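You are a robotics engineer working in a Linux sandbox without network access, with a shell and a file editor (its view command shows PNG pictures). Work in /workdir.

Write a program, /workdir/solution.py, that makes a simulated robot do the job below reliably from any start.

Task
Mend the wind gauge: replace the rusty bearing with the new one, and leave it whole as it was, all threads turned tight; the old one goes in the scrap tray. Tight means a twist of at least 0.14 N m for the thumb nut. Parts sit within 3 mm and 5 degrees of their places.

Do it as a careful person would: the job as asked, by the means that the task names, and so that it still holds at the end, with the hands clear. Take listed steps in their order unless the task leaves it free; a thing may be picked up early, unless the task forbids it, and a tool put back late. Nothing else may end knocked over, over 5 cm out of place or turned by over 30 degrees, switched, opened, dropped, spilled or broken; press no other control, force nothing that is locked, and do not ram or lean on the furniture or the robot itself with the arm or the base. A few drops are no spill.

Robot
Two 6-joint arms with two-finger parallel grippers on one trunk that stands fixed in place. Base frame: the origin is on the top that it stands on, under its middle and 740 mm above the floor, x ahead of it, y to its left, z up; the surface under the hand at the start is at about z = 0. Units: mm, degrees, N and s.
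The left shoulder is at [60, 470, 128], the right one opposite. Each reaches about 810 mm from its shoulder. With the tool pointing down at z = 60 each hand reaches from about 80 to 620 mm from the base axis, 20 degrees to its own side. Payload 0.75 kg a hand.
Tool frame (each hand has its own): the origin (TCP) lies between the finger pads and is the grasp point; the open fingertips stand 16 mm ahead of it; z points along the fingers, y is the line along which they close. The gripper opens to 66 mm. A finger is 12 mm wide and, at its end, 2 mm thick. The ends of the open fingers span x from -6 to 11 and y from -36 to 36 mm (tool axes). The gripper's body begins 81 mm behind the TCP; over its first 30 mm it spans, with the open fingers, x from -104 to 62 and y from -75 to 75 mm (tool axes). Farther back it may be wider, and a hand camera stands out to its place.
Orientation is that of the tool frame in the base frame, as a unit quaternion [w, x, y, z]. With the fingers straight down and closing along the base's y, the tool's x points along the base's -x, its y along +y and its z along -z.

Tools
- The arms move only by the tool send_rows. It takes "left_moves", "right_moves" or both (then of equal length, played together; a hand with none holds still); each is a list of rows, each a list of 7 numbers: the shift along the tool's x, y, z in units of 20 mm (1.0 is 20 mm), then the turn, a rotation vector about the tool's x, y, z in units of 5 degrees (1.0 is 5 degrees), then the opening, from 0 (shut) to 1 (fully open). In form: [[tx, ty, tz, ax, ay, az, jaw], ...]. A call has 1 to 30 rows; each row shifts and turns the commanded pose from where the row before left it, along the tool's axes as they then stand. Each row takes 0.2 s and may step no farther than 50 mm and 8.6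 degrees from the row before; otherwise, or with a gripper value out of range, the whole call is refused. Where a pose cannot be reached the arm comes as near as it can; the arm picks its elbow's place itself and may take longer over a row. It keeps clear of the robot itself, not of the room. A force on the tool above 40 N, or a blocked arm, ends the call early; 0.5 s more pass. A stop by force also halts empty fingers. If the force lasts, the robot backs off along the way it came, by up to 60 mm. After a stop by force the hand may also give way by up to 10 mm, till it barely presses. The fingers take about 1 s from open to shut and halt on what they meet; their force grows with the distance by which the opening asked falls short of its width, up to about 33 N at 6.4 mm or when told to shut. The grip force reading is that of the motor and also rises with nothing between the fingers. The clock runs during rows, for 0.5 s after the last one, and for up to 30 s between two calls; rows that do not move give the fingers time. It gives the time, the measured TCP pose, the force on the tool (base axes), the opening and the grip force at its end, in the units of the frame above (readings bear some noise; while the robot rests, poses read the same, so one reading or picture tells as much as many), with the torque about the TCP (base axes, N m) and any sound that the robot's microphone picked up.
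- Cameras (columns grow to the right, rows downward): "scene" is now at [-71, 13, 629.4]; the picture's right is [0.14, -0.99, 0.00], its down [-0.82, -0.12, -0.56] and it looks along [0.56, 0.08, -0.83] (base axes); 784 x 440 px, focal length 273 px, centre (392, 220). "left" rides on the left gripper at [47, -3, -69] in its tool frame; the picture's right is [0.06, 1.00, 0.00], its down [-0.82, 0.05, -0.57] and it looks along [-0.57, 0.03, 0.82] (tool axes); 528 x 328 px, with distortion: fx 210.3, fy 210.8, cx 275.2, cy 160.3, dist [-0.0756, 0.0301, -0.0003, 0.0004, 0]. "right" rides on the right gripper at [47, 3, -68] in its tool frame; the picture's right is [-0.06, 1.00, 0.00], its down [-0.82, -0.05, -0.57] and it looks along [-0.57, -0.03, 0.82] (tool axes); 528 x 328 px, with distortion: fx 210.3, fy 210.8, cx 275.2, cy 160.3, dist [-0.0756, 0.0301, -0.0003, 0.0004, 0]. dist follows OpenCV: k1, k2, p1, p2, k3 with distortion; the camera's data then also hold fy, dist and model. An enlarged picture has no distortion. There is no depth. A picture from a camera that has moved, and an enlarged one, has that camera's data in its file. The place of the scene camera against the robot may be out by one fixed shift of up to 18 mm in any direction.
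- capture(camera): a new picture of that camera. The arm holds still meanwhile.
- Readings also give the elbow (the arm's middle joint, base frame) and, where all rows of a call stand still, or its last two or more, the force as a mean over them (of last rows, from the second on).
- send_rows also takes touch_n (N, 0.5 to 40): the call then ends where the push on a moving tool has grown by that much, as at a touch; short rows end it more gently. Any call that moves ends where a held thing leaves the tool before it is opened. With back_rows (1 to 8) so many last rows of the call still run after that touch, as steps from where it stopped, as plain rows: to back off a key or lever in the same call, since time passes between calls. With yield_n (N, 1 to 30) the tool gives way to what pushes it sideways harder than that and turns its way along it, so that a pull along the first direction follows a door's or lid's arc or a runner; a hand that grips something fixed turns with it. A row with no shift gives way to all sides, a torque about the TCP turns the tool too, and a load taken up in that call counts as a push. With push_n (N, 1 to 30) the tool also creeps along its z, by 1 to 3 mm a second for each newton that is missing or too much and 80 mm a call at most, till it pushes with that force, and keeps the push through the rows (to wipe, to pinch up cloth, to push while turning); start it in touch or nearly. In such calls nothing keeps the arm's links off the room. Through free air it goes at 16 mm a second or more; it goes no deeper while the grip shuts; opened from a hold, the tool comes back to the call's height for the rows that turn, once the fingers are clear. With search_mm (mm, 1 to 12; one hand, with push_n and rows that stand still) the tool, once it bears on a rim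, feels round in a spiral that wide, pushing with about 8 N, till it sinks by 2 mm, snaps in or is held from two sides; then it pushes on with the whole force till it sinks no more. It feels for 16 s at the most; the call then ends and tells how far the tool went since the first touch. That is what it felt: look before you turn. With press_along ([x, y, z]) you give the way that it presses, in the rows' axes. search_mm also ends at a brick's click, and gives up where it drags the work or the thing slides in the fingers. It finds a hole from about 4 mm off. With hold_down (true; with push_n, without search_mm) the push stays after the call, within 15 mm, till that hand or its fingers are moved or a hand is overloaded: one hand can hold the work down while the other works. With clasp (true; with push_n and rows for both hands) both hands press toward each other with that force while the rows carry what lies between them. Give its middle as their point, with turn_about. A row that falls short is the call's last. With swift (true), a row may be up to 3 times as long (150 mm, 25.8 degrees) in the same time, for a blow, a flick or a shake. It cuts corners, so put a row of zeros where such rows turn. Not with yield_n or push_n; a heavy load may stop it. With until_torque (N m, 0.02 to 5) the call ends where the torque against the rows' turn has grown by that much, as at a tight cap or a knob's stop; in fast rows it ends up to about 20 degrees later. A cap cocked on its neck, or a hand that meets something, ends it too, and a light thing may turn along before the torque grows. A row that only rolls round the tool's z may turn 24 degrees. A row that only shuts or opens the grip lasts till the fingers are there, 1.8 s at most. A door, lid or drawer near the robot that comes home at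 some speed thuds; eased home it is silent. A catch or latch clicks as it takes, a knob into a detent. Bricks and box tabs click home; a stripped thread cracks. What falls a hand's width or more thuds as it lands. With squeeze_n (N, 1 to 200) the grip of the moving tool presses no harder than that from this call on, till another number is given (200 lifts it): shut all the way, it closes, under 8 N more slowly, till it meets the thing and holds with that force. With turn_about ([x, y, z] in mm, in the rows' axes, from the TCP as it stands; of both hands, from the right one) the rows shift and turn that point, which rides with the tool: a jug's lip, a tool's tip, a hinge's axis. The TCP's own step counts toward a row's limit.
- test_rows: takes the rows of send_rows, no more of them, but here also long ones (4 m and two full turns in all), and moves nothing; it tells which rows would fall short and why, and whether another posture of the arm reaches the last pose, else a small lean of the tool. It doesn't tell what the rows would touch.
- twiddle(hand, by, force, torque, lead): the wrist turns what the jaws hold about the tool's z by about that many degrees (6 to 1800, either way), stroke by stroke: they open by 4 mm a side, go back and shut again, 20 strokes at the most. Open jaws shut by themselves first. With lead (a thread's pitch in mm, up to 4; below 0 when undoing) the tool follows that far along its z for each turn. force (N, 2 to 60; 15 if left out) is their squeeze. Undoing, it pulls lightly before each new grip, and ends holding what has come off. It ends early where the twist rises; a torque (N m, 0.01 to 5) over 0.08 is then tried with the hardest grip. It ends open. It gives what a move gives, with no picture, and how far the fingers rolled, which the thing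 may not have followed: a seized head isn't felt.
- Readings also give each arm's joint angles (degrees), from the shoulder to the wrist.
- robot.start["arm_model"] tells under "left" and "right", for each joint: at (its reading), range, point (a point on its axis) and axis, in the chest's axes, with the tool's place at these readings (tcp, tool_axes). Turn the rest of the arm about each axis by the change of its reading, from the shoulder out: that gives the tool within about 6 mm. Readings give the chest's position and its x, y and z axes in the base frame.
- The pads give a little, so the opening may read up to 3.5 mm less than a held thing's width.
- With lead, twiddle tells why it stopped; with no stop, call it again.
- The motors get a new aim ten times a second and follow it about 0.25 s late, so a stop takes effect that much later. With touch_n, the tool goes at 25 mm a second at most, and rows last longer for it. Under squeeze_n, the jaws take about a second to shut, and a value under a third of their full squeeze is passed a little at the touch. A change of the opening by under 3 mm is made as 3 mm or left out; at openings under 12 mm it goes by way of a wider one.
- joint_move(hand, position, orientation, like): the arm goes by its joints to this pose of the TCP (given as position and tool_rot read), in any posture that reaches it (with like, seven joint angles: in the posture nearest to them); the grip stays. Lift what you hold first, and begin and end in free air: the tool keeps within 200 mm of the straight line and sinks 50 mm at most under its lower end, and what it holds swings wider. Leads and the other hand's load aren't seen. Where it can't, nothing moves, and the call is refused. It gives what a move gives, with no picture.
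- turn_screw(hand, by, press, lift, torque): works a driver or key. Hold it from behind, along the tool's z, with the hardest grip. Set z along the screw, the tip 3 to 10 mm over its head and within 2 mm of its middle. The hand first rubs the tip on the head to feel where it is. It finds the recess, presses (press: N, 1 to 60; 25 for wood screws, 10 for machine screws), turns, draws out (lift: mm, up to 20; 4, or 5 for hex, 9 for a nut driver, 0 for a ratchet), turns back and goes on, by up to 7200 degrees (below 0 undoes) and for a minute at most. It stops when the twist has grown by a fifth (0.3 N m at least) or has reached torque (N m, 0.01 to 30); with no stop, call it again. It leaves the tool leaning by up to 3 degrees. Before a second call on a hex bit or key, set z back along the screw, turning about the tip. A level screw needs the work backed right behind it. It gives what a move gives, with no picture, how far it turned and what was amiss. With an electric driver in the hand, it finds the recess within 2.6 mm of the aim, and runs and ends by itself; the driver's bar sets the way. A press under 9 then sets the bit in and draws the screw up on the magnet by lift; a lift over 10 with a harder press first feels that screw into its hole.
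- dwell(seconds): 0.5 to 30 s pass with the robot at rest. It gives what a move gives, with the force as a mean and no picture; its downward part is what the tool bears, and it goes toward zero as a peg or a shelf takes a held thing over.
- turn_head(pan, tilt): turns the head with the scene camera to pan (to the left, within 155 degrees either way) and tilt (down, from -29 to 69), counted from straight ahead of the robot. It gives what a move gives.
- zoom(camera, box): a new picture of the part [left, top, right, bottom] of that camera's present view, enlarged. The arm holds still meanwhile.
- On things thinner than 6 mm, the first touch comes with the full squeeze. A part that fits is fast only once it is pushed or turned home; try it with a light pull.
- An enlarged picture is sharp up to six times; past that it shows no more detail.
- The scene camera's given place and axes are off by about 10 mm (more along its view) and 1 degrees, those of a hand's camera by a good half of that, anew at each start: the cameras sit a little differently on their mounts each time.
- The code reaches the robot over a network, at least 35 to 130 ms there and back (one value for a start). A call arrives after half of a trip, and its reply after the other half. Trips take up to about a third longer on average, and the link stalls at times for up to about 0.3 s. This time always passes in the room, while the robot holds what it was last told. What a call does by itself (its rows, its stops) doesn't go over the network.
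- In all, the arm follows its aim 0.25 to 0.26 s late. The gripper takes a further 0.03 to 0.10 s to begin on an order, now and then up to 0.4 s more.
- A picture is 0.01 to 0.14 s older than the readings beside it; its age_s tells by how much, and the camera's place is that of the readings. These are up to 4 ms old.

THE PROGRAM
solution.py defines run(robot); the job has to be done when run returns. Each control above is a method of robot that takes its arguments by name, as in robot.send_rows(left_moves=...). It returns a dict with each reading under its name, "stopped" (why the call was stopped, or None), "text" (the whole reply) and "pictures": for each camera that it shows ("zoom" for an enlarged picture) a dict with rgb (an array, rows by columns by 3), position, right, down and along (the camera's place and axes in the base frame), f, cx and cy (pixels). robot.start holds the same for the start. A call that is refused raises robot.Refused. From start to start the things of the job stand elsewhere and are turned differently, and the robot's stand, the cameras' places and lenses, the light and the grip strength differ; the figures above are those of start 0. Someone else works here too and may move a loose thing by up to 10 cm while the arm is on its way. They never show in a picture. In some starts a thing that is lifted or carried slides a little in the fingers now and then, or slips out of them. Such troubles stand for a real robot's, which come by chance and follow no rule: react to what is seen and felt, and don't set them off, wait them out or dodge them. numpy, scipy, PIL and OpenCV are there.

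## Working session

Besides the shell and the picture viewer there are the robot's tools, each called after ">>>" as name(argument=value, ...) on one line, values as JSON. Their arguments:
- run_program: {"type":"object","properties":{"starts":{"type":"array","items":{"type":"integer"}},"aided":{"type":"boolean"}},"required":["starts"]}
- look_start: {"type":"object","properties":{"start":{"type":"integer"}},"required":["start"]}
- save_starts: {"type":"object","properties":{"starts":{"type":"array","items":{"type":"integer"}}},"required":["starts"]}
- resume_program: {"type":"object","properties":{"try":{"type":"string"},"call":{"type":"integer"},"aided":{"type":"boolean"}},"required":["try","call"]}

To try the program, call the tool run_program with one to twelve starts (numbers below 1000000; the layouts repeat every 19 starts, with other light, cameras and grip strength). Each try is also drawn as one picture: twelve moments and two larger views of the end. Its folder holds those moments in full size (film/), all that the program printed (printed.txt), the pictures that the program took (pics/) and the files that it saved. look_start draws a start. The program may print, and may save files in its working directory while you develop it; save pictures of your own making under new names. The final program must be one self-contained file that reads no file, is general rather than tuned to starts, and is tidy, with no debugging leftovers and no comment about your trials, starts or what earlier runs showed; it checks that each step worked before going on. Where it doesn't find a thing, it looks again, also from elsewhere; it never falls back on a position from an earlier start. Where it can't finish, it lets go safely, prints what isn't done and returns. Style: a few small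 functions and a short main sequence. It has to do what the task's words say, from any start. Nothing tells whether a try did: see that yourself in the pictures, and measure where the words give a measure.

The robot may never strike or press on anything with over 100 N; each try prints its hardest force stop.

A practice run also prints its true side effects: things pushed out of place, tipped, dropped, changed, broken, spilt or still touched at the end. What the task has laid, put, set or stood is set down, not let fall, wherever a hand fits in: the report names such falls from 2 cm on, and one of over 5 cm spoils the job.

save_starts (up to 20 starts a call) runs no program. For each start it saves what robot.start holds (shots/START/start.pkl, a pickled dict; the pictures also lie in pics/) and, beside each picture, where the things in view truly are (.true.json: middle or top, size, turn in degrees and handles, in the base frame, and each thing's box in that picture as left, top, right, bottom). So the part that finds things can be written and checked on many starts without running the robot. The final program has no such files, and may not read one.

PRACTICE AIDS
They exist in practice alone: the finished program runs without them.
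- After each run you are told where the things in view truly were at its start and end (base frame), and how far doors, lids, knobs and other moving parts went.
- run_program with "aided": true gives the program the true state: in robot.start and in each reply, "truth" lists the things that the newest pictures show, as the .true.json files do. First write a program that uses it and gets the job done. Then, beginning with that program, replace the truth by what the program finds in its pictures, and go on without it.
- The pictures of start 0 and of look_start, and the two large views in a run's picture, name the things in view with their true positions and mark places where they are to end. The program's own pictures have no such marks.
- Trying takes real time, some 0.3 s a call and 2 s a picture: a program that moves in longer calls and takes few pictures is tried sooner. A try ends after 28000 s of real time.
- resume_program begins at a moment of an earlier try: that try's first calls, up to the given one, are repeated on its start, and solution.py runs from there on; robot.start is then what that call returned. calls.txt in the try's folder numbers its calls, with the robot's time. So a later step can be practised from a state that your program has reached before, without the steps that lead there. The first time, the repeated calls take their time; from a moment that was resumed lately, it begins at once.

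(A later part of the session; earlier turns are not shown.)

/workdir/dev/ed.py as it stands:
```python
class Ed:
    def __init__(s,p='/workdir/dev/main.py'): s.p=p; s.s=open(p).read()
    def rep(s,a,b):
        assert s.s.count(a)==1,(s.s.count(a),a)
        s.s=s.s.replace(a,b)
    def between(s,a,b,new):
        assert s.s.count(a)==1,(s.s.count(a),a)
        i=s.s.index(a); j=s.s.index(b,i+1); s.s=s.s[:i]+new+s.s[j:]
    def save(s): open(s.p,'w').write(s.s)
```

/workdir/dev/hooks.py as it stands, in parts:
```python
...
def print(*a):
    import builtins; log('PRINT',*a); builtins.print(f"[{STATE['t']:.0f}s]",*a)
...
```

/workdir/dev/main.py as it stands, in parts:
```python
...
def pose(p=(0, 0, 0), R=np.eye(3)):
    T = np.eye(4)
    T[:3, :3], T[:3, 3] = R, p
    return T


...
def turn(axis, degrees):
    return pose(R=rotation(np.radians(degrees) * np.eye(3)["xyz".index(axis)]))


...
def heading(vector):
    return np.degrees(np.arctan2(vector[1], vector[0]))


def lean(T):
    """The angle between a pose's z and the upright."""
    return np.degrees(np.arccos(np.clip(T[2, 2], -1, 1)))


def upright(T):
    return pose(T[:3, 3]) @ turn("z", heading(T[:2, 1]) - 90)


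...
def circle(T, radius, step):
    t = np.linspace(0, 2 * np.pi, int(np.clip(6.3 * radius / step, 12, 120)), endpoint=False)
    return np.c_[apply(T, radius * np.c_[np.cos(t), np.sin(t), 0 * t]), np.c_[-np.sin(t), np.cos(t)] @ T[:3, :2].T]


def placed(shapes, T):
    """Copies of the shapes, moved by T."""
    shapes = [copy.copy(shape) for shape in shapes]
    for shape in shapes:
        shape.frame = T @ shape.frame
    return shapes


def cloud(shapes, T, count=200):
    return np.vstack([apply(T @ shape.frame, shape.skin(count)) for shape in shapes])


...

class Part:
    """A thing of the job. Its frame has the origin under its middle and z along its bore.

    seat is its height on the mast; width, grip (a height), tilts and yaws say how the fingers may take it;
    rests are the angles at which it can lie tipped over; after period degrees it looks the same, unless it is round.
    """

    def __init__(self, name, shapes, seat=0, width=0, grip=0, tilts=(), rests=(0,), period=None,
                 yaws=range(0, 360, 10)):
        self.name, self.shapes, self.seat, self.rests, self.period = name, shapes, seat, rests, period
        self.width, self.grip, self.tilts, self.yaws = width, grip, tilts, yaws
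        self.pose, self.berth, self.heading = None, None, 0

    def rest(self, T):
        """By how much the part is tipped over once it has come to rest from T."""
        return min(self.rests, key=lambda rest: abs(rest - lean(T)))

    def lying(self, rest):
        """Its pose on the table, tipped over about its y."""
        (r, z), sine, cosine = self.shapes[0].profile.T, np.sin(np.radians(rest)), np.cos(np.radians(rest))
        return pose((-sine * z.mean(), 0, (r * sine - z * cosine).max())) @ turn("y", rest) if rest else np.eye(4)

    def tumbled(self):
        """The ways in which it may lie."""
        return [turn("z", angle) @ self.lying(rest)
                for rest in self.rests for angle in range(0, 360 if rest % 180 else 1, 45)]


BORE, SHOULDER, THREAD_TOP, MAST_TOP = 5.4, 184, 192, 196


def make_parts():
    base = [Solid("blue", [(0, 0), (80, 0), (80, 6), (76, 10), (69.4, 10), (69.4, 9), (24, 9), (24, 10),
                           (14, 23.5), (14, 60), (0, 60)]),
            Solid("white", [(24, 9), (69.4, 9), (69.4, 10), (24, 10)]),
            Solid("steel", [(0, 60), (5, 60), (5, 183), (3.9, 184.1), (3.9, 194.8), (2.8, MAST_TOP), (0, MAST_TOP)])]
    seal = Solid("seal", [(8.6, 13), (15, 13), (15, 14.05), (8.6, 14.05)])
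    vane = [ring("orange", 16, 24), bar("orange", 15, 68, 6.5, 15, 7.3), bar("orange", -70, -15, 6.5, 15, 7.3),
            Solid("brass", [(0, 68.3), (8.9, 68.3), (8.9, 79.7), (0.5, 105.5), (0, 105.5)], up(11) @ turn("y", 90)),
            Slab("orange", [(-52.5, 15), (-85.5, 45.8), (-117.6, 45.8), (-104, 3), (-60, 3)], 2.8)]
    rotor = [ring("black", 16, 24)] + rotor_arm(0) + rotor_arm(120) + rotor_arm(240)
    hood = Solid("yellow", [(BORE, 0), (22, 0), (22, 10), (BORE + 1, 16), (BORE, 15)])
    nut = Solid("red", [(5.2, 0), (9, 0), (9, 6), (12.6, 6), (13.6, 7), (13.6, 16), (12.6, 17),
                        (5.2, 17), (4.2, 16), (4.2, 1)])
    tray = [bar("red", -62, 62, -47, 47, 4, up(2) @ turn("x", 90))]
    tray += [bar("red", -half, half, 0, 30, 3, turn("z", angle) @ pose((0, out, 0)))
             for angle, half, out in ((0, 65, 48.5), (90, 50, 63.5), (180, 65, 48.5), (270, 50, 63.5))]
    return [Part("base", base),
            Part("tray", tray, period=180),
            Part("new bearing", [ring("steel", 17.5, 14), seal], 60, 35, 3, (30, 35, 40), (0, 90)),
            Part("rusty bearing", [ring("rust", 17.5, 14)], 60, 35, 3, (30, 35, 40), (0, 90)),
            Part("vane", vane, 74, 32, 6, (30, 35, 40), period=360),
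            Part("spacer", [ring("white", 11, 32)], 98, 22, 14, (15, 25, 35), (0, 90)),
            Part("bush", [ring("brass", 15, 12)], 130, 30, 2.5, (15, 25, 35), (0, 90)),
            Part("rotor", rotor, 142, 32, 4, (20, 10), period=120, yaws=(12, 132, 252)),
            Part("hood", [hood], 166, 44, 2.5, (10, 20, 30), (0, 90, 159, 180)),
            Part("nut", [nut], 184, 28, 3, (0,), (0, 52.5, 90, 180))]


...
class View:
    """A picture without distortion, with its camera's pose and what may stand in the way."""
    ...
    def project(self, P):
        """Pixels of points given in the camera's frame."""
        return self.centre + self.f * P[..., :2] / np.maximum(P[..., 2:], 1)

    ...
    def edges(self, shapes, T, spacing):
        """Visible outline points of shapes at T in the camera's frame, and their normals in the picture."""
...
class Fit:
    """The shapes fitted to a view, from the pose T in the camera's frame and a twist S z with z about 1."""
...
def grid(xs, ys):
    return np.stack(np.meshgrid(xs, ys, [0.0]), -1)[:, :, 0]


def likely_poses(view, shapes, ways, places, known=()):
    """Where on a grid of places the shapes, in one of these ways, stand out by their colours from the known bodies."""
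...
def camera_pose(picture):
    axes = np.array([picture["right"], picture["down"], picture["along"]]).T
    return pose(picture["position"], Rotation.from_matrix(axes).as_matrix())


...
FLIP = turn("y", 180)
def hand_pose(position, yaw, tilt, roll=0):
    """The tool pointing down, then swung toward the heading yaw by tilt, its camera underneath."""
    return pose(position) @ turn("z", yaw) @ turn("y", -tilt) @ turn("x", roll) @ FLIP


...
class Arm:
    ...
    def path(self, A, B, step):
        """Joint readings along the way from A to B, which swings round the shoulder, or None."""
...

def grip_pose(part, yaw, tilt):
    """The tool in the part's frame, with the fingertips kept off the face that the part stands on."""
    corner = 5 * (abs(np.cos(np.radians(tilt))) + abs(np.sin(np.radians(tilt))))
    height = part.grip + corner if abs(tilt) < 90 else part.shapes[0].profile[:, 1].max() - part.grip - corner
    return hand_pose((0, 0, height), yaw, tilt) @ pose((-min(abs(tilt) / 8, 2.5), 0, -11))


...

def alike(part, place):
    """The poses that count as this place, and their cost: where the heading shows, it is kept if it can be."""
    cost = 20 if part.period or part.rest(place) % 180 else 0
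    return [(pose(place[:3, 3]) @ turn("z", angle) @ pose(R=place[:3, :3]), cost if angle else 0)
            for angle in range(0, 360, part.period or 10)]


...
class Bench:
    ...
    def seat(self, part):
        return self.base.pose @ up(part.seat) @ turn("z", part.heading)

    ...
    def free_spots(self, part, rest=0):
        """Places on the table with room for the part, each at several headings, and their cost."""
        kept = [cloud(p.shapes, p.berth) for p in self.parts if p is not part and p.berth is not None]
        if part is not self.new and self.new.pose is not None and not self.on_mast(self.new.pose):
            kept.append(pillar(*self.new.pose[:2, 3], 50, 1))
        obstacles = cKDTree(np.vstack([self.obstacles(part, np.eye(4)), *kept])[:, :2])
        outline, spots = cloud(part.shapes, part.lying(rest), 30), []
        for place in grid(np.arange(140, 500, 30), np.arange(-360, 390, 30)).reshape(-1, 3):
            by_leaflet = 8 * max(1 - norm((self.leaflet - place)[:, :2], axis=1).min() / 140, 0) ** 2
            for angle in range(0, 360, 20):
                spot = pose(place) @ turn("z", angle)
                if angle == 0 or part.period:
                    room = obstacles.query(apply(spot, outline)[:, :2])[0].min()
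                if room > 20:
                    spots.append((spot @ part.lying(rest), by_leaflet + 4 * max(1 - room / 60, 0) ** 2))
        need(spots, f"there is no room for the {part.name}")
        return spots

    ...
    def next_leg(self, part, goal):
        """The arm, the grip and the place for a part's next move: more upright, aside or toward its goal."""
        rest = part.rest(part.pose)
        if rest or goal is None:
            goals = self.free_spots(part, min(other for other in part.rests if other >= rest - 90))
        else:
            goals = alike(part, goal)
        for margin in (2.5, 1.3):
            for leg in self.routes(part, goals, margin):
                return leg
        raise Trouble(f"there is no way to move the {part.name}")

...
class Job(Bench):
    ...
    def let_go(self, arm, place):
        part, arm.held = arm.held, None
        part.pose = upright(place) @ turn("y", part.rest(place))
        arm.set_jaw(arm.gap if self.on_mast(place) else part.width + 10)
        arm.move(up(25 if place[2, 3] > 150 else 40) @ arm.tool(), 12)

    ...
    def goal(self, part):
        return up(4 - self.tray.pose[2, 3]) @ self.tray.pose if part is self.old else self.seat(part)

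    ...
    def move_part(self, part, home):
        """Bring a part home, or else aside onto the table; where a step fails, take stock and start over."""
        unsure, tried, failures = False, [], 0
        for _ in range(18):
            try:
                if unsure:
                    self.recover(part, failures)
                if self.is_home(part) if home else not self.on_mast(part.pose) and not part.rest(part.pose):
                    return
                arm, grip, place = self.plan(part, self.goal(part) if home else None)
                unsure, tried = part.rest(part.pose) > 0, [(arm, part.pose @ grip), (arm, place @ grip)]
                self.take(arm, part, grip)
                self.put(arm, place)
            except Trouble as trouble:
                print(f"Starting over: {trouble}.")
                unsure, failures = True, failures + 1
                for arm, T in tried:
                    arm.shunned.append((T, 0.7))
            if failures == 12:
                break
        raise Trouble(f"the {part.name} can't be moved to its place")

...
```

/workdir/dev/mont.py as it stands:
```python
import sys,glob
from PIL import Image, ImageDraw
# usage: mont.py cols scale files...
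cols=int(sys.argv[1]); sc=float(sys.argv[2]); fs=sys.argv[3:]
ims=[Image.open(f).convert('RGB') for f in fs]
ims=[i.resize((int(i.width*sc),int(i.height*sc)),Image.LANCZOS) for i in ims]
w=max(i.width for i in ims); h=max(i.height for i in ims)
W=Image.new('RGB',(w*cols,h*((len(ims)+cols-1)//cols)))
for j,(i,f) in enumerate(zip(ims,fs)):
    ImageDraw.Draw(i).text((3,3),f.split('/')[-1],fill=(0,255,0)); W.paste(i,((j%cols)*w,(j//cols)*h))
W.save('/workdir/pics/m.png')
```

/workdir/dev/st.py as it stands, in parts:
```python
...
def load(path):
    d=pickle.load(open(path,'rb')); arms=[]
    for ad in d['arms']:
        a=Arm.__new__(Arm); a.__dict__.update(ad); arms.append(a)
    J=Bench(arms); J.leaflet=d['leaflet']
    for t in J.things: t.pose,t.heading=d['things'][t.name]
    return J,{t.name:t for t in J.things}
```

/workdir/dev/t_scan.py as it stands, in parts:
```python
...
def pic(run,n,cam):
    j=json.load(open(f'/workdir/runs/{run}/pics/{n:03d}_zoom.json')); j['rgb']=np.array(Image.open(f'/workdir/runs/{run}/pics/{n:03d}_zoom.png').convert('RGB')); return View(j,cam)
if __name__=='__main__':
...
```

>>> run_program(starts=[7011,7012,7013,7014,7015,7016,7017,7018,7019,7020,7021,7022], aided=false)

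```text
start 7011: the program ran to its end; ended at 993 s after 646 calls; force stops 0; side effects: none; picture: runs/033_start7011/film.png
truly, at the start (base frame, mm): new bearing middle [34.0, 307.0, 7.0], turned 136.0 degrees; wind vane middle [276.0, 166.0, 97.0], turned -90.0 degrees; long spacer middle [276.0, 160.0, 114.0], turned -90.0 degrees; brass bush middle [276.0, 160.0, 136.0], turned -90.0 degrees; cup rotor middle [274.0, 145.0, 162.0], turned -90.0 degrees; rain hood middle [276.0, 160.0, 174.0], turned -90.0 degrees; thumb nut middle [276.0, 160.0, 192.0], turned -90.0 degrees; rusty bearing middle [276.0, 160.0, 67.0], turned -90.0 degrees; scrap tray top [226.0, -170.0, 4.0], turned -90.0 degrees; leaflet middle [520.0, 423.0, 133.0], turned -75.0 degrees; scrap tray middle [226.0, -170.0, 15.0], turned -90.0 degrees
truly, at the end (base frame, mm): new bearing middle [277.0, 160.0, 67.0], turned -52.0 degrees; wind vane middle [276.0, 166.0, 97.0], turned -90.0 degrees; long spacer middle [276.0, 160.0, 114.0], turned -60.0 degrees; brass bush middle [276.0, 159.0, 136.0], turned -102.0 degrees; cup rotor middle [274.0, 144.0, 162.0], turned -90.0 degrees; rain hood middle [276.0, 160.0, 174.0], turned -85.0 degrees; thumb nut middle [276.0, 160.0, 192.0], turned 148.0 degrees; rusty bearing middle [227.0, -170.0, 11.0], turned 23.0 degrees; scrap tray top [226.0, -170.0, 4.0], turned -90.0 degrees; leaflet middle [520.0, 423.0, 133.0], turned -75.0 degrees
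The wind gauge is mended.

start 7012: the program ran to its end; ended at 996 s after 655 calls; force stops 0; side effects: none; picture: runs/033_start7012/film.png
truly, at the start (base frame, mm): new bearing middle [261.0, 274.0, 7.0], turned -24.0 degrees; wind vane middle [226.0, 66.0, 97.0], turned -90.0 degrees; long spacer middle [226.0, 60.0, 114.0], turned -90.0 degrees; brass bush middle [226.0, 60.0, 136.0], turned -90.0 degrees; cup rotor middle [224.0, 45.0, 162.0], turned -90.0 degrees; rain hood middle [226.0, 60.0, 174.0], turned -90.0 degrees; thumb nut middle [226.0, 60.0, 192.0], turned -90.0 degrees; rusty bearing middle [226.0, 60.0, 67.0], turned -90.0 degrees; scrap tray top [176.0, -270.0, 4.0], turned -90.0 degrees; leaflet middle [465.0, 438.0, 133.0], turned -95.0 degrees; scrap tray middle [176.0, -270.0, 15.0], turned -90.0 degrees
truly, at the end (base frame, mm): new bearing middle [226.0, 59.0, 67.0], turned 15.0 degrees; wind vane middle [226.0, 66.0, 97.0], turned -90.0 degrees; long spacer middle [226.0, 59.0, 114.0], turned -82.0 degrees; brass bush middle [226.0, 60.0, 136.0], turned -82.0 degrees; cup rotor middle [224.0, 44.0, 162.0], turned -89.0 degrees; rain hood middle [226.0, 60.0, 174.0], turned -51.0 degrees; thumb nut middle [226.0, 60.0, 192.0], turned 149.0 degrees; rusty bearing middle [182.0, -270.0, 11.0], turned -9.0 degrees; scrap tray top [176.0, -270.0, 4.0], turned -90.0 degrees; leaflet middle [465.0, 438.0, 133.0], turned -95.0 degrees; scrap tray middle [176.0, -270.0, 15.0], turned -90.0 degrees
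The wind gauge is mended.

start 7013: the program ran to its end; ended at 966 s after 589 calls; force stops 0; side effects: none; picture: runs/033_start7013/film.png
truly, at the start (base frame, mm): new bearing middle [75.0, 272.0, 7.0], turned 36.0 degrees; wind vane middle [226.0, 166.0, 97.0], turned -90.0 degrees; long spacer middle [226.0, 160.0, 114.0], turned -90.0 degrees; brass bush middle [226.0, 160.0, 136.0], turned -90.0 degrees; cup rotor middle [224.0, 145.0, 162.0], turned -90.0 degrees; rain hood middle [226.0, 160.0, 174.0], turned -90.0 degrees; thumb nut middle [226.0, 160.0, 192.0], turned -90.0 degrees; rusty bearing middle [226.0, 160.0, 67.0], turned -90.0 degrees; scrap tray top [176.0, -170.0, 4.0], turned -90.0 degrees; leaflet middle [485.0, 425.0, 133.0], turned -81.0 degrees
truly, at the end (base frame, mm): new bearing middle [226.0, 159.0, 67.0], turned 127.0 degrees; wind vane middle [226.0, 166.0, 97.0], turned -91.0 degrees; long spacer middle [226.0, 160.0, 114.0], turned -70.0 degrees; brass bush middle [226.0, 159.0, 136.0], turned -82.0 degrees; cup rotor middle [224.0, 145.0, 162.0], turned -91.0 degrees; rain hood middle [226.0, 160.0, 174.0], turned -20.0 degrees; thumb nut middle [226.0, 160.0, 192.0], turned 146.0 degrees; rusty bearing middle [175.0, -171.0, 11.0], turned 1.0 degrees; scrap tray top [176.0, -173.0, 4.0], turned -90.0 degrees; leaflet middle [485.0, 425.0, 133.0], turned -81.0 degrees
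Starting over: the bush slipped out.
The wind gauge is mended.

start 7014: the program ran to its end; ended at 972 s after 604 calls; force stops 0; side effects: none; picture: runs/033_start7014/film.png
truly, at the start (base frame, mm): new bearing middle [196.0, 348.0, 7.0], turned 146.0 degrees; wind vane middle [226.0, 116.0, 97.0], turned -90.0 degrees; long spacer middle [226.0, 110.0, 114.0], turned -90.0 degrees; brass bush middle [226.0, 110.0, 136.0], turned -90.0 degrees; cup rotor middle [224.0, 95.0, 162.0], turned -90.0 degrees; rain hood middle [226.0, 110.0, 174.0], turned -90.0 degrees; thumb nut middle [226.0, 110.0, 192.0], turned -90.0 degrees; rusty bearing middle [226.0, 110.0, 67.0], turned -90.0 degrees; scrap tray top [176.0, -220.0, 4.0], turned -90.0 degrees; leaflet middle [413.0, 414.0, 133.0], turned -90.0 degrees; scrap tray middle [176.0, -220.0, 15.0], turned -90.0 degrees
truly, at the end (base frame, mm): new bearing middle [226.0, 109.0, 67.0], turned -136.0 degrees; wind vane middle [226.0, 116.0, 97.0], turned -90.0 degrees; long spacer middle [226.0, 110.0, 114.0], turned -83.0 degrees; brass bush middle [226.0, 110.0, 136.0], turned -91.0 degrees; cup rotor middle [224.0, 95.0, 162.0], turned -90.0 degrees; rain hood middle [226.0, 110.0, 174.0], turned -74.0 degrees; thumb nut middle [226.0, 110.0, 192.0], turned 134.0 degrees; rusty bearing middle [175.0, -220.0, 11.0], turned -21.0 degrees; scrap tray top [176.0, -220.0, 4.0], turned -90.0 degrees; leaflet middle [413.0, 414.0, 133.0], turned -90.0 degrees
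The wind gauge is mended.

start 7015: the program ran to its end; ended at 950 s after 639 calls; force stops 0; side effects: none; picture: runs/033_start7015/film.png
truly, at the start (base frame, mm): new bearing middle [185.0, 314.0, 7.0], turned -170.0 degrees; wind vane middle [276.0, 116.0, 97.0], turned -90.0 degrees; long spacer middle [276.0, 110.0, 114.0], turned -90.0 degrees; brass bush middle [276.0, 110.0, 136.0], turned -90.0 degrees; cup rotor middle [274.0, 95.0, 162.0], turned -90.0 degrees; rain hood middle [276.0, 110.0, 174.0], turned -90.0 degrees; thumb nut middle [276.0, 110.0, 192.0], turned -90.0 degrees; rusty bearing middle [276.0, 110.0, 67.0], turned -90.0 degrees; scrap tray top [226.0, -220.0, 4.0], turned -90.0 degrees; leaflet middle [478.0, 513.0, 133.0], turned -87.0 degrees; scrap tray middle [226.0, -220.0, 15.0], turned -90.0 degrees
truly, at the end (base frame, mm): new bearing middle [277.0, 110.0, 67.0], turned -84.0 degrees; wind vane middle [276.0, 116.0, 97.0], turned -90.0 degrees; long spacer middle [276.0, 110.0, 114.0], turned -75.0 degrees; brass bush middle [276.0, 110.0, 136.0], turned -126.0 degrees; cup rotor middle [274.0, 94.0, 162.0], turned -90.0 degrees; rain hood middle [276.0, 109.0, 174.0], turned -10.0 degrees; thumb nut middle [276.0, 110.0, 192.0], turned 160.0 degrees; rusty bearing middle [235.0, -220.0, 11.0], turned 22.0 degrees; scrap tray top [226.0, -220.0, 4.0], turned -90.0 degrees; leaflet middle [478.0, 513.0, 133.0], turned -87.0 degrees; scrap tray middle [226.0, -220.0, 15.0], turned -90.0 degrees
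The wind gauge is mended.

start 7016: the program ran to its end; ended at 1451 s after 812 calls; force stops 0; side effects: none; picture: runs/033_start7016/film.png
truly, at the start (base frame, mm): new bearing middle [57.0, 278.0, 7.0], turned -73.0 degrees; wind vane middle [226.0, 66.0, 97.0], turned -90.0 degrees; long spacer middle [226.0, 60.0, 114.0], turned -90.0 degrees; brass bush middle [226.0, 60.0, 136.0], turned -90.0 degrees; cup rotor middle [224.0, 45.0, 162.0], turned -90.0 degrees; rain hood middle [226.0, 60.0, 174.0], turned -90.0 degrees; thumb nut middle [226.0, 60.0, 192.0], turned -90.0 degrees; rusty bearing middle [226.0, 60.0, 67.0], turned -90.0 degrees; scrap tray top [176.0, -270.0, 4.0], turned -90.0 degrees; scrap tray middle [176.0, -270.0, 15.0], turned -90.0 degrees; leaflet middle [392.0, 515.0, 133.0], turned -93.0 degrees
truly, at the end (base frame, mm): new bearing middle [226.0, 60.0, 67.0], turned -3.0 degrees; wind vane middle [396.0, -58.0, 15.0], turned -106.0 degrees; long spacer middle [441.0, -18.0, 16.0], turned -71.0 degrees; brass bush middle [174.0, 173.0, 6.0], turned -82.0 degrees; cup rotor middle [413.0, 128.0, 20.0], turned -81.0 degrees; rain hood middle [408.0, -275.0, 8.0], turned -150.0 degrees; thumb nut middle [172.0, 231.0, 9.0], turned -11.0 degrees; rusty bearing middle [181.0, -270.0, 11.0], turned -12.0 degrees; scrap tray top [176.0, -270.0, 4.0], turned -90.0 degrees; leaflet middle [392.0, 515.0, 133.0], turned -93.0 degrees; scrap tray middle [176.0, -270.0, 15.0], turned -90.0 degrees
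Starting over: the left arm was stopped.
Starting over: the vane slipped out.
Starting over: the vane isn't where it was.
Starting over: the vane isn't where it was.
Starting over: the vane isn't where it was.
Starting over: the vane isn't where it was.
Starting over: the vane isn't where it was.
Starting over: the vane isn't where it was.
Starting over: the vane isn't where it was.
Starting over: the vane isn't where it was.
Starting over: the vane isn't where it was.
Starting over: the vane isn't where it was.
Starting over: the vane isn't where it was.
Giving up: the vane can't be moved to its place. Not done: put the vane in its place, put the spacer in its place, put the bush in its place, put the rotor in its place, put the hood in its place, put the nut in its place, look the gauge over.

start 7017: the program ran to its end; ended at 888 s after 601 calls; force stops 0; side effects: none; picture: runs/033_start7017/film.png
truly, at the start (base frame, mm): new bearing middle [394.0, 121.0, 7.0], turned 10.0 degrees; wind vane middle [226.0, 166.0, 97.0], turned -90.0 degrees; long spacer middle [226.0, 160.0, 114.0], turned -90.0 degrees; brass bush middle [226.0, 160.0, 136.0], turned -90.0 degrees; cup rotor middle [224.0, 145.0, 162.0], turned -90.0 degrees; rain hood middle [226.0, 160.0, 174.0], turned -90.0 degrees; thumb nut middle [226.0, 160.0, 192.0], turned -90.0 degrees; rusty bearing middle [226.0, 160.0, 67.0], turned -90.0 degrees; scrap tray top [176.0, -170.0, 4.0], turned -90.0 degrees; leaflet middle [505.0, 444.0, 133.0], turned -86.0 degrees
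truly, at the end (base frame, mm): new bearing middle [227.0, 160.0, 67.0], turned 8.0 degrees; wind vane middle [226.0, 166.0, 97.0], turned -90.0 degrees; long spacer middle [226.0, 160.0, 114.0], turned -70.0 degrees; brass bush middle [226.0, 160.0, 136.0], turned -110.0 degrees; cup rotor middle [224.0, 145.0, 162.0], turned -89.0 degrees; rain hood middle [226.0, 160.0, 174.0], turned -71.0 degrees; thumb nut middle [226.0, 160.0, 192.0], turned 149.0 degrees; rusty bearing middle [177.0, -170.0, 11.0], turned 0.0 degrees; scrap tray top [176.0, -170.0, 4.0], turned -90.0 degrees; leaflet middle [505.0, 444.0, 133.0], turned -86.0 degrees
The wind gauge is mended.

start 7018: the program ran to its end; ended at 990 s after 645 calls; force stops 0; side effects: none; picture: runs/033_start7018/film.png
truly, at the start (base frame, mm): new bearing middle [169.0, 380.0, 7.0], turned -35.0 degrees; wind vane middle [226.0, 66.0, 97.0], turned -90.0 degrees; long spacer middle [226.0, 60.0, 114.0], turned -90.0 degrees; brass bush middle [226.0, 60.0, 136.0], turned -90.0 degrees; cup rotor middle [224.0, 45.0, 162.0], turned -90.0 degrees; rain hood middle [226.0, 60.0, 174.0], turned -90.0 degrees; thumb nut middle [226.0, 60.0, 192.0], turned -90.0 degrees; rusty bearing middle [226.0, 60.0, 67.0], turned -90.0 degrees; scrap tray top [176.0, -270.0, 4.0], turned -90.0 degrees; leaflet middle [419.0, 496.0, 133.0], turned -80.0 degrees; scrap tray middle [176.0, -270.0, 15.0], turned -90.0 degrees
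truly, at the end (base frame, mm): new bearing middle [226.0, 60.0, 67.0], turned -84.0 degrees; wind vane middle [226.0, 66.0, 97.0], turned -89.0 degrees; long spacer middle [226.0, 60.0, 114.0], turned -91.0 degrees; brass bush middle [227.0, 60.0, 136.0], turned -81.0 degrees; cup rotor middle [224.0, 45.0, 162.0], turned -89.0 degrees; rain hood middle [226.0, 60.0, 174.0], turned -20.0 degrees; thumb nut middle [226.0, 60.0, 192.0], turned 131.0 degrees; rusty bearing middle [177.0, -266.0, 11.0], turned 12.0 degrees; scrap tray top [175.0, -268.0, 4.0], turned -90.0 degrees; leaflet middle [419.0, 496.0, 133.0], turned -80.0 degrees; scrap tray middle [175.0, -268.0, 15.0], turned -90.0 degrees
The wind gauge is mended.

start 7019: the program ran to its end; ended at 984 s after 643 calls; force stops 0; side effects: none; picture: runs/033_start7019/film.png
truly, at the start (base frame, mm): new bearing middle [198.0, 399.0, 7.0], turned -62.0 degrees; wind vane middle [276.0, 116.0, 97.0], turned -90.0 degrees; long spacer middle [276.0, 110.0, 114.0], turned -90.0 degrees; brass bush middle [276.0, 110.0, 136.0], turned -90.0 degrees; cup rotor middle [274.0, 95.0, 162.0], turned -90.0 degrees; rain hood middle [276.0, 110.0, 174.0], turned -90.0 degrees; thumb nut middle [276.0, 110.0, 192.0], turned -90.0 degrees; rusty bearing middle [276.0, 110.0, 67.0], turned -90.0 degrees; scrap tray top [226.0, -220.0, 4.0], turned -90.0 degrees; leaflet middle [470.0, 488.0, 133.0], turned -93.0 degrees; scrap tray middle [226.0, -220.0, 15.0], turned -90.0 degrees
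truly, at the end (base frame, mm): new bearing middle [276.0, 110.0, 67.0], turned 149.0 degrees; wind vane middle [276.0, 116.0, 97.0], turned -89.0 degrees; long spacer middle [276.0, 110.0, 114.0], turned -71.0 degrees; brass bush middle [276.0, 110.0, 136.0], turned -99.0 degrees; cup rotor middle [275.0, 95.0, 162.0], turned -88.0 degrees; rain hood middle [276.0, 110.0, 174.0], turned -89.0 degrees; thumb nut middle [276.0, 110.0, 192.0], turned 145.0 degrees; rusty bearing middle [231.0, -222.0, 11.0], turned -139.0 degrees; scrap tray top [227.0, -223.0, 4.0], turned -90.0 degrees; leaflet middle [470.0, 488.0, 133.0], turned -93.0 degrees; scrap tray middle [227.0, -223.0, 15.0], turned -90.0 degrees
Starting over: the left arm was stopped.
The wind gauge is mended.

start 7020: the program ran to its end; ended at 980 s after 634 calls; force stops 0; side effects: none; picture: runs/033_start7020/film.png
truly, at the start (base frame, mm): new bearing middle [142.0, 289.0, 7.0], turned 145.0 degrees; wind vane middle [326.0, -34.0, 97.0], turned -90.0 degrees; long spacer middle [326.0, -40.0, 114.0], turned -90.0 degrees; brass bush middle [326.0, -40.0, 136.0], turned -90.0 degrees; cup rotor middle [324.0, -55.0, 162.0], turned -90.0 degrees; rain hood middle [326.0, -40.0, 174.0], turned -90.0 degrees; thumb nut middle [326.0, -40.0, 192.0], turned -90.0 degrees; rusty bearing middle [326.0, -40.0, 67.0], turned -90.0 degrees; scrap tray top [276.0, -370.0, 4.0], turned -90.0 degrees; leaflet middle [510.0, 403.0, 133.0], turned -81.0 degrees; scrap tray middle [276.0, -370.0, 15.0], turned -90.0 degrees
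truly, at the end (base frame, mm): new bearing middle [326.0, -40.0, 67.0], turned -173.0 degrees; wind vane middle [326.0, -34.0, 97.0], turned -90.0 degrees; long spacer middle [326.0, -40.0, 114.0], turned -69.0 degrees; brass bush middle [326.0, -39.0, 136.0], turned -109.0 degrees; cup rotor middle [324.0, -55.0, 162.0], turned -90.0 degrees; rain hood middle [326.0, -39.0, 174.0], turned -81.0 degrees; thumb nut middle [326.0, -40.0, 192.0], turned 88.0 degrees; rusty bearing middle [278.0, -371.0, 11.0], turned -141.0 degrees; scrap tray top [276.0, -370.0, 4.0], turned -90.0 degrees; scrap tray middle [276.0, -370.0, 15.0], turned -90.0 degrees; leaflet middle [510.0, 403.0, 133.0], turned -81.0 degrees
Starting over: the fingers missed the nut.
The wind gauge is mended.

start 7021: the program ran to its end; ended at 1067 s after 677 calls; force stops 0; side effects: none; picture: runs/033_start7021/film.png
truly, at the start (base frame, mm): new bearing middle [294.0, 202.0, 7.0], turned 76.0 degrees; wind vane middle [226.0, 66.0, 97.0], turned -90.0 degrees; long spacer middle [226.0, 60.0, 114.0], turned -90.0 degrees; brass bush middle [226.0, 60.0, 136.0], turned -90.0 degrees; cup rotor middle [224.0, 45.0, 162.0], turned -90.0 degrees; rain hood middle [226.0, 60.0, 174.0], turned -90.0 degrees; thumb nut middle [226.0, 60.0, 192.0], turned -90.0 degrees; rusty bearing middle [226.0, 60.0, 67.0], turned -90.0 degrees; scrap tray top [176.0, -270.0, 4.0], turned -90.0 degrees; scrap tray middle [176.0, -270.0, 15.0], turned -90.0 degrees; leaflet middle [466.0, 486.0, 133.0], turned -92.0 degrees
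truly, at the end (base frame, mm): new bearing middle [226.0, 60.0, 67.0], turned 26.0 degrees; wind vane middle [226.0, 66.0, 97.0], turned -90.0 degrees; long spacer middle [226.0, 60.0, 114.0], turned -81.0 degrees; brass bush middle [226.0, 60.0, 136.0], turned -118.0 degrees; cup rotor middle [224.0, 45.0, 162.0], turned -90.0 degrees; rain hood middle [226.0, 60.0, 174.0], turned -51.0 degrees; thumb nut middle [226.0, 60.0, 192.0], turned 145.0 degrees; rusty bearing middle [177.0, -272.0, 11.0], turned 13.0 degrees; scrap tray top [174.0, -273.0, 4.0], turned -90.0 degrees; leaflet middle [466.0, 486.0, 133.0], turned -92.0 degrees; scrap tray middle [174.0, -273.0, 15.0], turned -90.0 degrees
Starting over: the bush isn't where it was.
The wind gauge is mended.

start 7022: the program ran to its end; ended at 933 s after 619 calls; force stops 0; side effects: none; picture: runs/033_start7022/film.png
truly, at the start (base frame, mm): new bearing middle [233.0, 248.0, 7.0], turned 80.0 degrees; wind vane middle [226.0, 116.0, 97.0], turned -90.0 degrees; long spacer middle [226.0, 110.0, 114.0], turned -90.0 degrees; brass bush middle [226.0, 110.0, 136.0], turned -90.0 degrees; cup rotor middle [224.0, 95.0, 162.0], turned -90.0 degrees; rain hood middle [226.0, 110.0, 174.0], turned -90.0 degrees; thumb nut middle [226.0, 110.0, 192.0], turned -90.0 degrees; rusty bearing middle [226.0, 110.0, 67.0], turned -90.0 degrees; scrap tray top [176.0, -220.0, 4.0], turned -90.0 degrees; scrap tray middle [176.0, -220.0, 15.0], turned -90.0 degrees; leaflet middle [436.0, 494.0, 133.0], turned -79.0 degrees
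truly, at the end (base frame, mm): new bearing middle [226.0, 109.0, 67.0], turned 121.0 degrees; wind vane middle [226.0, 115.0, 97.0], turned -90.0 degrees; long spacer middle [226.0, 110.0, 114.0], turned -81.0 degrees; brass bush middle [226.0, 109.0, 136.0], turned -81.0 degrees; cup rotor middle [224.0, 94.0, 162.0], turned -91.0 degrees; rain hood middle [226.0, 109.0, 174.0], turned -91.0 degrees; thumb nut middle [226.0, 110.0, 192.0], turned 129.0 degrees; rusty bearing middle [176.0, -220.0, 11.0], turned -10.0 degrees; scrap tray top [176.0, -220.0, 4.0], turned -90.0 degrees; leaflet middle [436.0, 494.0, 133.0], turned -79.0 degrees
Starting over: the vane slipped out.
The wind gauge is mended.
```

```bash
cd /workdir; A=runs/033_start7016; grep -vE "send_rows" $A/calls.txt | awk '$2>500 && $2<760 {printf "%s:%s:%s ", $1,$2,substr($4,1,4)}'; echo; ls $A/pics/*.png | xargs -n1 basename | sed 's/_zoom.png//' | awk '$1>380 && $1<520' | tr '\n' ' '; python3 - <<'EOF'
import glob
fs=sorted(glob.glob('/workdir/runs/033_start7016/pics/*_zoom.png'))
calls=[l.split() for l in open('/workdir/runs/033_start7016/calls.txt') if 'zoom' in l]
print(len(fs),len(calls)); print([(c[0],f[-12:-9]) for c,f in zip(calls,fs) if 500<float(c[1])<680])
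EOF
```

```text
301:505.6:test 302:505.8:test 303:505.9:test 306:513.9:zoom 308:516.1:zoom 314:531.5:zoom 315:531.7:zoom 316:533.6:zoom 317:537.8:zoom 318:538.8:zoom 319:540.4:zoom 320:541.9:zoom 321:543.2:zoom 322:544.8:zoom 323:546.5:test 324:546.6:test 328:556.6:zoom 330:558.8:zoom 336:568.7:zoom 337:569.3:test 339:572.9:zoom 340:573.4:zoom 343:575.8:zoom 349:581.3:zoom 357:595.0:zoom 358:595.5:zoom 359:596.4:test 360:596.5:test 364:602.6:zoom 366:604.7:zoom 376:626.2:zoom 377:628.5:zoom 378:629.6:zoom 379:630.7:zoom 380:631.9:zoom 381:633.0:zoom 384:639.4:zoom 385:641.9:zoom 388:648.7:zoom 389:649.7:zoom 390:651.3:zoom 391:652.8:zoom 392:654.2:zoom 393:655.7:zoom 394:657.4:test 395:657.5:test 398:665.3:zoom 402:677.1:zoom 403:679.5:zoom 404:680.7:zoom 405:681.9:zoom 406:683.3:zoom 407:684.4:zoom 409:689.6:zoom 410:691.9:zoom 411:692.7:zoom 412:693.7:zoom 413:694.5:zoom 414:695.3:zoom 417:701.8:zoom 418:702.8:zoom 419:704.5:zoom 420:706.0:zoom 421:707.3:zoom 422:708.9:zoom 423:710.5:test 424:710.6:test 427:718.3:zoom 433:736.0:zoom 434:738.3:zoom 435:739.2:zoom 436:740.0:zoom 437:741.0:zoom 438:741.8:zoom 441:748.3:zoom 442:749.3:zoom 443:750.9:zoom 444:752.5:zoom 445:753.8:zoom 446:755.3:zoom 447:757.0:test 448:757.1:test 
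381 382 385 391 400 401 407 409 420 421 422 423 424 425 428 429 432 433 434 435 436 437 443 447 448 449 450 451 452 454 455 457 458 459 460 463 464 465 466 467 468 473 480 481 482 483 484 485 488 489 490 491 492 493 498 507 508 509 510 511 512 514 515 516 517 518 519 365 365
[('306', '346'), ('308', '348'), ('314', '355'), ('315', '356'), ('316', '357'), ('317', '358'), ('318', '359'), ('319', '360'), ('320', '361'), ('321', '362'), ('322', '363'), ('328', '370'), ('330', '372'), ('336', '378'), ('339', '381'), ('340', '382'), ('343', '385'), ('349', '391'), ('357', '400'), ('358', '401'), ('364', '407'), ('366', '409'), ('376', '420'), ('377', '421'), ('378', '422'), ('379', '423'), ('380', '424'), ('381', '425'), ('384', '428'), ('385', '429'), ('388', '432'), ('389', '433'), ('390', '434'), ('391', '435'), ('392', '436'), ('393', '437'), ('398', '443'), ('402', '447'), ('403', '448')]
```

```bash
cd /workdir && A=runs/033_start7016/pics; python3 dev/mont.py 3 0.62 $A/409_zoom.png $A/421_zoom.png $A/422_zoom.png $A/429_zoom.png $A/433_zoom.png $A/443_zoom.png && python3 -c "
from PIL import Image; print(Image.open('/workdir/pics/m.png').size)"
```

```text
(1458, 544)
```

View /workdir/pics/m.png

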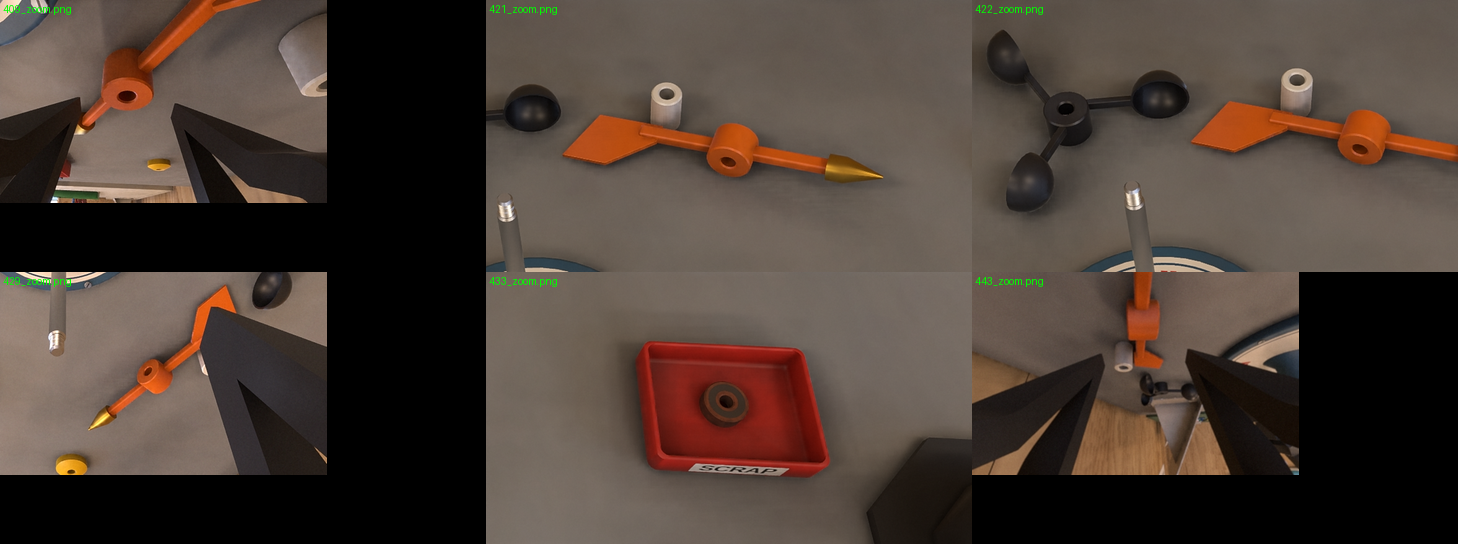

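```bash
cd /workdir && grep -nE "\.rests|\.lying|\.rest\(|grip_pose|tumbled" dev/main.py | cut -c1-150 | wc -l && python3 - <<'EOF'
import sys
sys.path.insert(0,'dev')
from ed import Ed
e=Ed()
e.between('''class Part:
''','''BORE, SHOULDER''','''class Part:
    """A thing of the job. Its frame has the origin under its middle and z along its bore.

    seat is its height on the mast; width, grip (a height), tilts and yaws say how the fingers may take it;
    rests are the angles at which it can lie tipped over; after period degrees it looks the same, unless it is round.
    Where bars stand out along its y, bars is a height that clears them, and on its side they slope by droop.
    """

    def __init__(self, name, shapes, seat=0, width=0, grip=0, tilts=(), rests=(0,), period=None,
                 yaws=range(0, 360, 10), bars=0, droop=0):
        self.name, self.shapes, self.seat, self.period = name, shapes, seat, period
        self.width, self.grip, self.tilts, self.yaws, self.bars = width, grip, tilts, yaws, bars
        self.rests = {rest: self.lying(rest, droop) if rest else np.eye(4) for rest in rests}
        self.pose, self.berth, self.heading = None, None, 0

    def lying(self, rest, droop):
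        """Its pose on the table, tipped over about its y."""
        (r, z), sine, cosine = self.shapes[0].profile.T, np.sin(np.radians(rest)), np.cos(np.radians(rest))
        origin = (-sine * z.mean(), 0, (r * abs(sine) - z * cosine).max())
        return pose(origin) @ turn("y", rest) @ turn("z", droop * sine)

    def rest(self, T):
        """By how much the part is tipped over once it has come to rest from T."""
        return max(self.rests, key=lambda rest: self.rests[rest][2, :3] @ T[2, :3])

    def tumbled(self):
        """The ways in which it may lie, seen at one heading."""
        return [turn("z", angle) @ way for rest, way in self.rests.items()
                for angle in range(0, 360 if rest % 180 and not self.period else 1, 45)]


''')
e.rep('''Part("vane", vane, 74, 32, 6, (30, 35, 40), period=360),''',
'''Part("vane", placed(vane, turn("z", 90)), 74, 32, 6, (30, 35, 40), (0, 90, -90), 360, bars=16, droop=7.5),''')
e.between('''def grip_pose(part, yaw, tilt):
''','''def alike(part, place):''','''def grip_pose(part, yaw, tilt, gap):
    """The tool in the part's frame, with a gap between the fingertips and the part's far face."""
    corner = 5 * (abs(np.cos(np.radians(tilt))) + abs(np.sin(np.radians(tilt))))
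    height = gap + corner if abs(tilt) < 90 else part.shapes[0].profile[:, 1].max() - gap - corner
    return hand_pose((0, 0, height), yaw, tilt) @ pose((-min(abs(tilt) / 8, 2.5), 0, -11))


def grips_for(part, start, goal):
    """The grips that keep the hand over the table at both poses, and their cost."""
    if part.rest(start) or part.rest(goal):
        tilts = range(-85, 86, 5) if part.bars else range(-150, 151, 5)
        grips = [grip_pose(part, yaw, tilt, part.bars or part.grip) for yaw in (0, 180) for tilt in tilts]
        return [(grip, 0) for grip in grips if max(lean(start @ grip @ FLIP), lean(goal @ grip @ FLIP)) < 53]
    tilts = part.tilts if max(start[2, 3], goal[2, 3]) > 30 else part.tilts + (20, 10, 0, 45, -20, 50, -35)
    return [(grip_pose(part, yaw, tilt, part.grip), 0.4 * rank) for rank, tilt in enumerate(tilts) for yaw in part.yaws]


''')
e.rep("cloud(part.shapes, part.lying(rest), 30)","cloud(part.shapes, part.rests[rest], 30)")
e.rep("spot @ part.lying(rest)","spot @ part.rests[rest]")
e.rep("min(other for other in part.rests if other >= rest - 90))","min((other for other in part.rests if abs(other - rest) <= 90), key=abs))")
e.rep('''upright(place) @ turn("y", part.rest(place))''','''upright(place) @ pose(R=part.rests[part.rest(place)][:3, :3])''')
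e.rep("part.rest(part.pose) > 0,","part.rest(part.pose) != 0,")
e.save()
EOF
grep -nE "lying\(" dev/main.py; awk 'length>120' dev/main.py; grep -n -A3 "^BORE, SH" dev/main.py | head -5; grep -c "def alike" dev/main.py; cat dev/st.py; cat runs/033_start7016/pics/421_zoom.json | cut -c1-500
```

```text
22
236:        self.rests = {rest: self.lying(rest, droop) if rest else np.eye(4) for rest in rests}
239:    def lying(self, rest, droop):
255:BORE, SHOULDER, THREAD_TOP, MAST_TOP = 5.4, 184, 192, 196
256-
257-
258-def make_parts():
1
import sys,pickle,os; os.environ['OMP_NUM_THREADS']='1'; sys.path.insert(0,'/workdir/dev')
from main import *
np.set_printoptions(precision=1,suppress=True,linewidth=200)
def load(path):
    d=pickle.load(open(path,'rb')); arms=[]
    for ad in d['arms']:
        a=Arm.__new__(Arm); a.__dict__.update(ad); arms.append(a)
    J=Bench(arms); J.leaflet=d['leaflet']
    for t in J.things: t.pose,t.heading=d['things'][t.name]
    return J,{t.name:t for t in J.things}
{"position": [-75.3, 6.1, 624.4], "right": [0.0712, -0.9975, 0.0], "down": [-0.8546, -0.061, -0.5157], "along": [0.5144, 0.0367, -0.8568], "f": 1733.1, "cx": 216.5, "cy": 450.5, "age_s": 0.097}
```

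```bash
cd /workdir && sed -i 's/"""The tool in the part.s frame, with a gap between the fingertips and the part.s far face."""/"""The tool in the part'"'"'s frame, with the fingertips kept by a gap off the face that they point to."""/' dev/main.py && cat > dev/t_vane.py <<'EOF'
import sys,json; sys.path.insert(0,'/workdir/dev')
from st import *
from PIL import Image
def pic(p):
    d=json.load(open(p+'.json')); d['rgb']=np.array(Image.open(p+'.png').convert('RGB')); return d
V={p.name:p for p in make_parts()}['vane']
out=[]
for n,ang in (('421',-16),('429',-16),('443',-16),('409',0)):
    p=pic('/workdir/runs/033_start7016/pics/%s_zoom'%n); view=View(p,camera_pose(p))
    best=[]
    c=np.array([396,-62,0.]) if n!='409' else np.array([405,-60,0.])
    places=grid(np.arange(c[0]-60,c[0]+60,6),np.arange(c[1]-60,c[1]+60,6))
    ways=[turn('z',a) for a in range(0,360,10)]
    L=likely_poses(view,V.shapes,ways,places)
    if not L: print(n,'none'); continue
    for rest,way in V.rests.items():
        g=L[0]@way; S=np.zeros((6,4)); ax=g[:3,:3].T; S[:3,:3],S[3:,3]=ax*[6,6,2 if n=='421' else 8],ax[:,2]*np.radians(8)
        f=Fit(view,V.shapes,inv(view.camera)@g,S); T=view.camera@f.pose
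        print(n,rest,'q %.2f c %.2f ev %.0f'%(f.quality,f.colour,f.evidence),T[:3,3],round(heading(T[:2,1])),V.rest(T)); best.append((f.evidence,f))
    f=max(best,key=lambda b:b[0])[1]; im=view.rgb.copy()
    for u in view.project(view.edges(V.shapes,f.pose,5)[0]): cv2.circle(im,tuple(int(v) for v in np.rint(u*8)),7,(0,255,0),-1,cv2.LINE_AA,3)
    Image.fromarray(im).save('/workdir/pics/v%s.png'%n)
EOF
python3 dev/t_vane.py && python3 dev/mont.py 2 0.8 pics/v421.png pics/v429.png
```

```text
421 0 q 0.40 c 0.78 ev 3 [407.2 -40.2   0.1] -99 0
421 90 q 0.73 c 0.79 ev 260 [414.  -43.3  15.6] -105 90
421 -90 q 0.38 c 0.69 ev -12 [393.  -37.5  15.7] -105 -90
429 0 q 0.45 c 0.72 ev 26 [407.8 -67.8  -2. ] -101 0
429 90 q 0.74 c 0.70 ev 165 [419.9 -66.5   7.5] -107 90
429 -90 q 0.51 c 0.67 ev 57 [398.9 -62.1   4.9] -106 -90
443 0 q 0.31 c 0.70 ev -27 [403.1 -60.8  -5.8] 73 0
443 90 q 0.35 c 0.67 ev -15 [395.8 -56.5   7.1] 73 90
443 -90 q 0.35 c 0.63 ev -15 [416.  -68.   12.1] 75 -90
409 0 q 0.65 c 0.60 ev 157 [326.7 -43.4  -3.4] 61 0
409 90 q 0.20 c 0.41 ev -156 [322.1 -21.8  18.9] 65 90
409 -90 q 0.21 c 0.60 ev -121 [340.6 -42.3   9.8] 65 -90
```

View /workdir/pics/m.png

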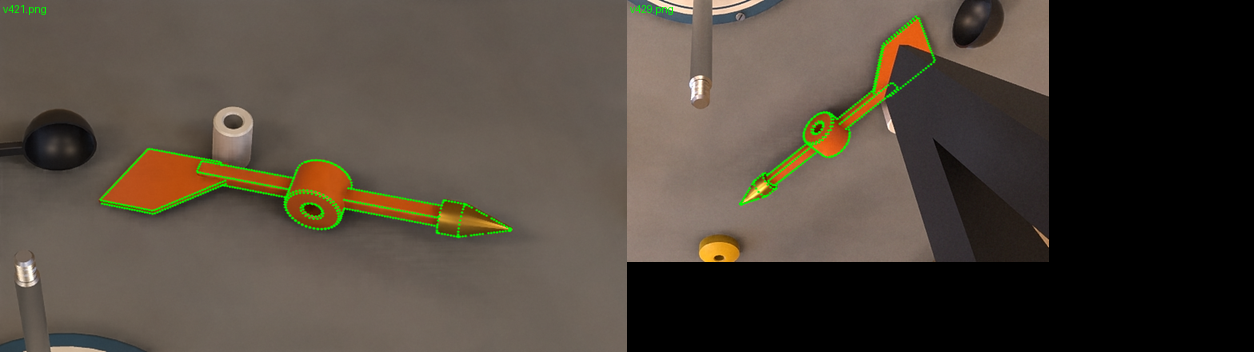

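```bash
cd /workdir && cat > dev/t_vplan.py <<'EOF'
import sys,glob,time; sys.path.insert(0,'/workdir/dev')
from st import *
rng=np.random.default_rng(int(sys.argv[1]))
for run_ in sorted(glob.glob('/workdir/runs/028_start*'))[int(sys.argv[1])::2]:
    f=sorted(glob.glob(run_+'/state*.pkl'))[8]
    res=[]
    for k in range(4):
        J,P=load(f); V=P['vane']; V.heading-=90; V.pose=V.pose@turn('z',-90)
        rest=int(rng.choice([90,-90])); ang=rng.uniform(-25,25)
        V.pose=pose(V.pose[:3,3]*[1,1,0]+np.r_[rng.uniform(-15,15,2),0])@turn('z',heading(V.pose[:2,0])+ang)@V.rests[rest]
        t=time.process_time(); seq=[]
        try:
            while V.rest(V.pose) and len(seq)<4:
                arm,grip,place=J.next_leg(V,J.seat(V)); seq.append(f'{arm.side[0]}{180-lean(grip):.0f}'); V.pose=place
        except Trouble as e: seq.append('FAIL')
        res.append(f"{rest}:{'-'.join(seq)}({time.process_time()-t:.0f}s)")
    print(run_[-4:],*res,flush=True)
EOF
(timeout 500 python3 dev/t_vplan.py 0 & timeout 500 python3 dev/t_vplan.py 1; wait)
```

```text
3004 90:l50(2s) -90:FAIL(4s) 90:l45(2s) 90:l45(2s)
3002 -90:FAIL(4s) -90:FAIL(4s) -90:FAIL(3s) -90:FAIL(4s)
3009 90:l70-l50(4s) 90:l65-l50(4s) 90:l65-l50(4s) 90:r50(2s)
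3007 -90:FAIL(3s) -90:FAIL(3s) 90:r50(2s) 90:l70-l50(4s)
3015 -90:r50(3s) 90:r85-r50(8s) -90:r50(3s) -90:r50(3s)
3011 90:r60-r50(4s) -90:FAIL(3s) 90:FAIL(3s) 90:FAIL(3s)
3018 90:l50(1s) -90:FAIL(3s) -90:FAIL(2s) -90:FAIL(2s)
3017 -90:FAIL(3s) -90:FAIL(3s) 90:r45(2s) -90:FAIL(3s)
3023 90:l45(2s) -90:FAIL(4s) 90:l50(2s) -90:FAIL(4s)
3021 -90:FAIL(4s) 90:l45(2s) -90:FAIL(4s) -90:FAIL(4s)
3030 -90:FAIL(3s) 90:FAIL(3s) 90:FAIL(3s) -90:FAIL(3s)
3026 -90:FAIL(3s) -90:FAIL(3s) 90:r50(2s) -90:FAIL(3s)
```

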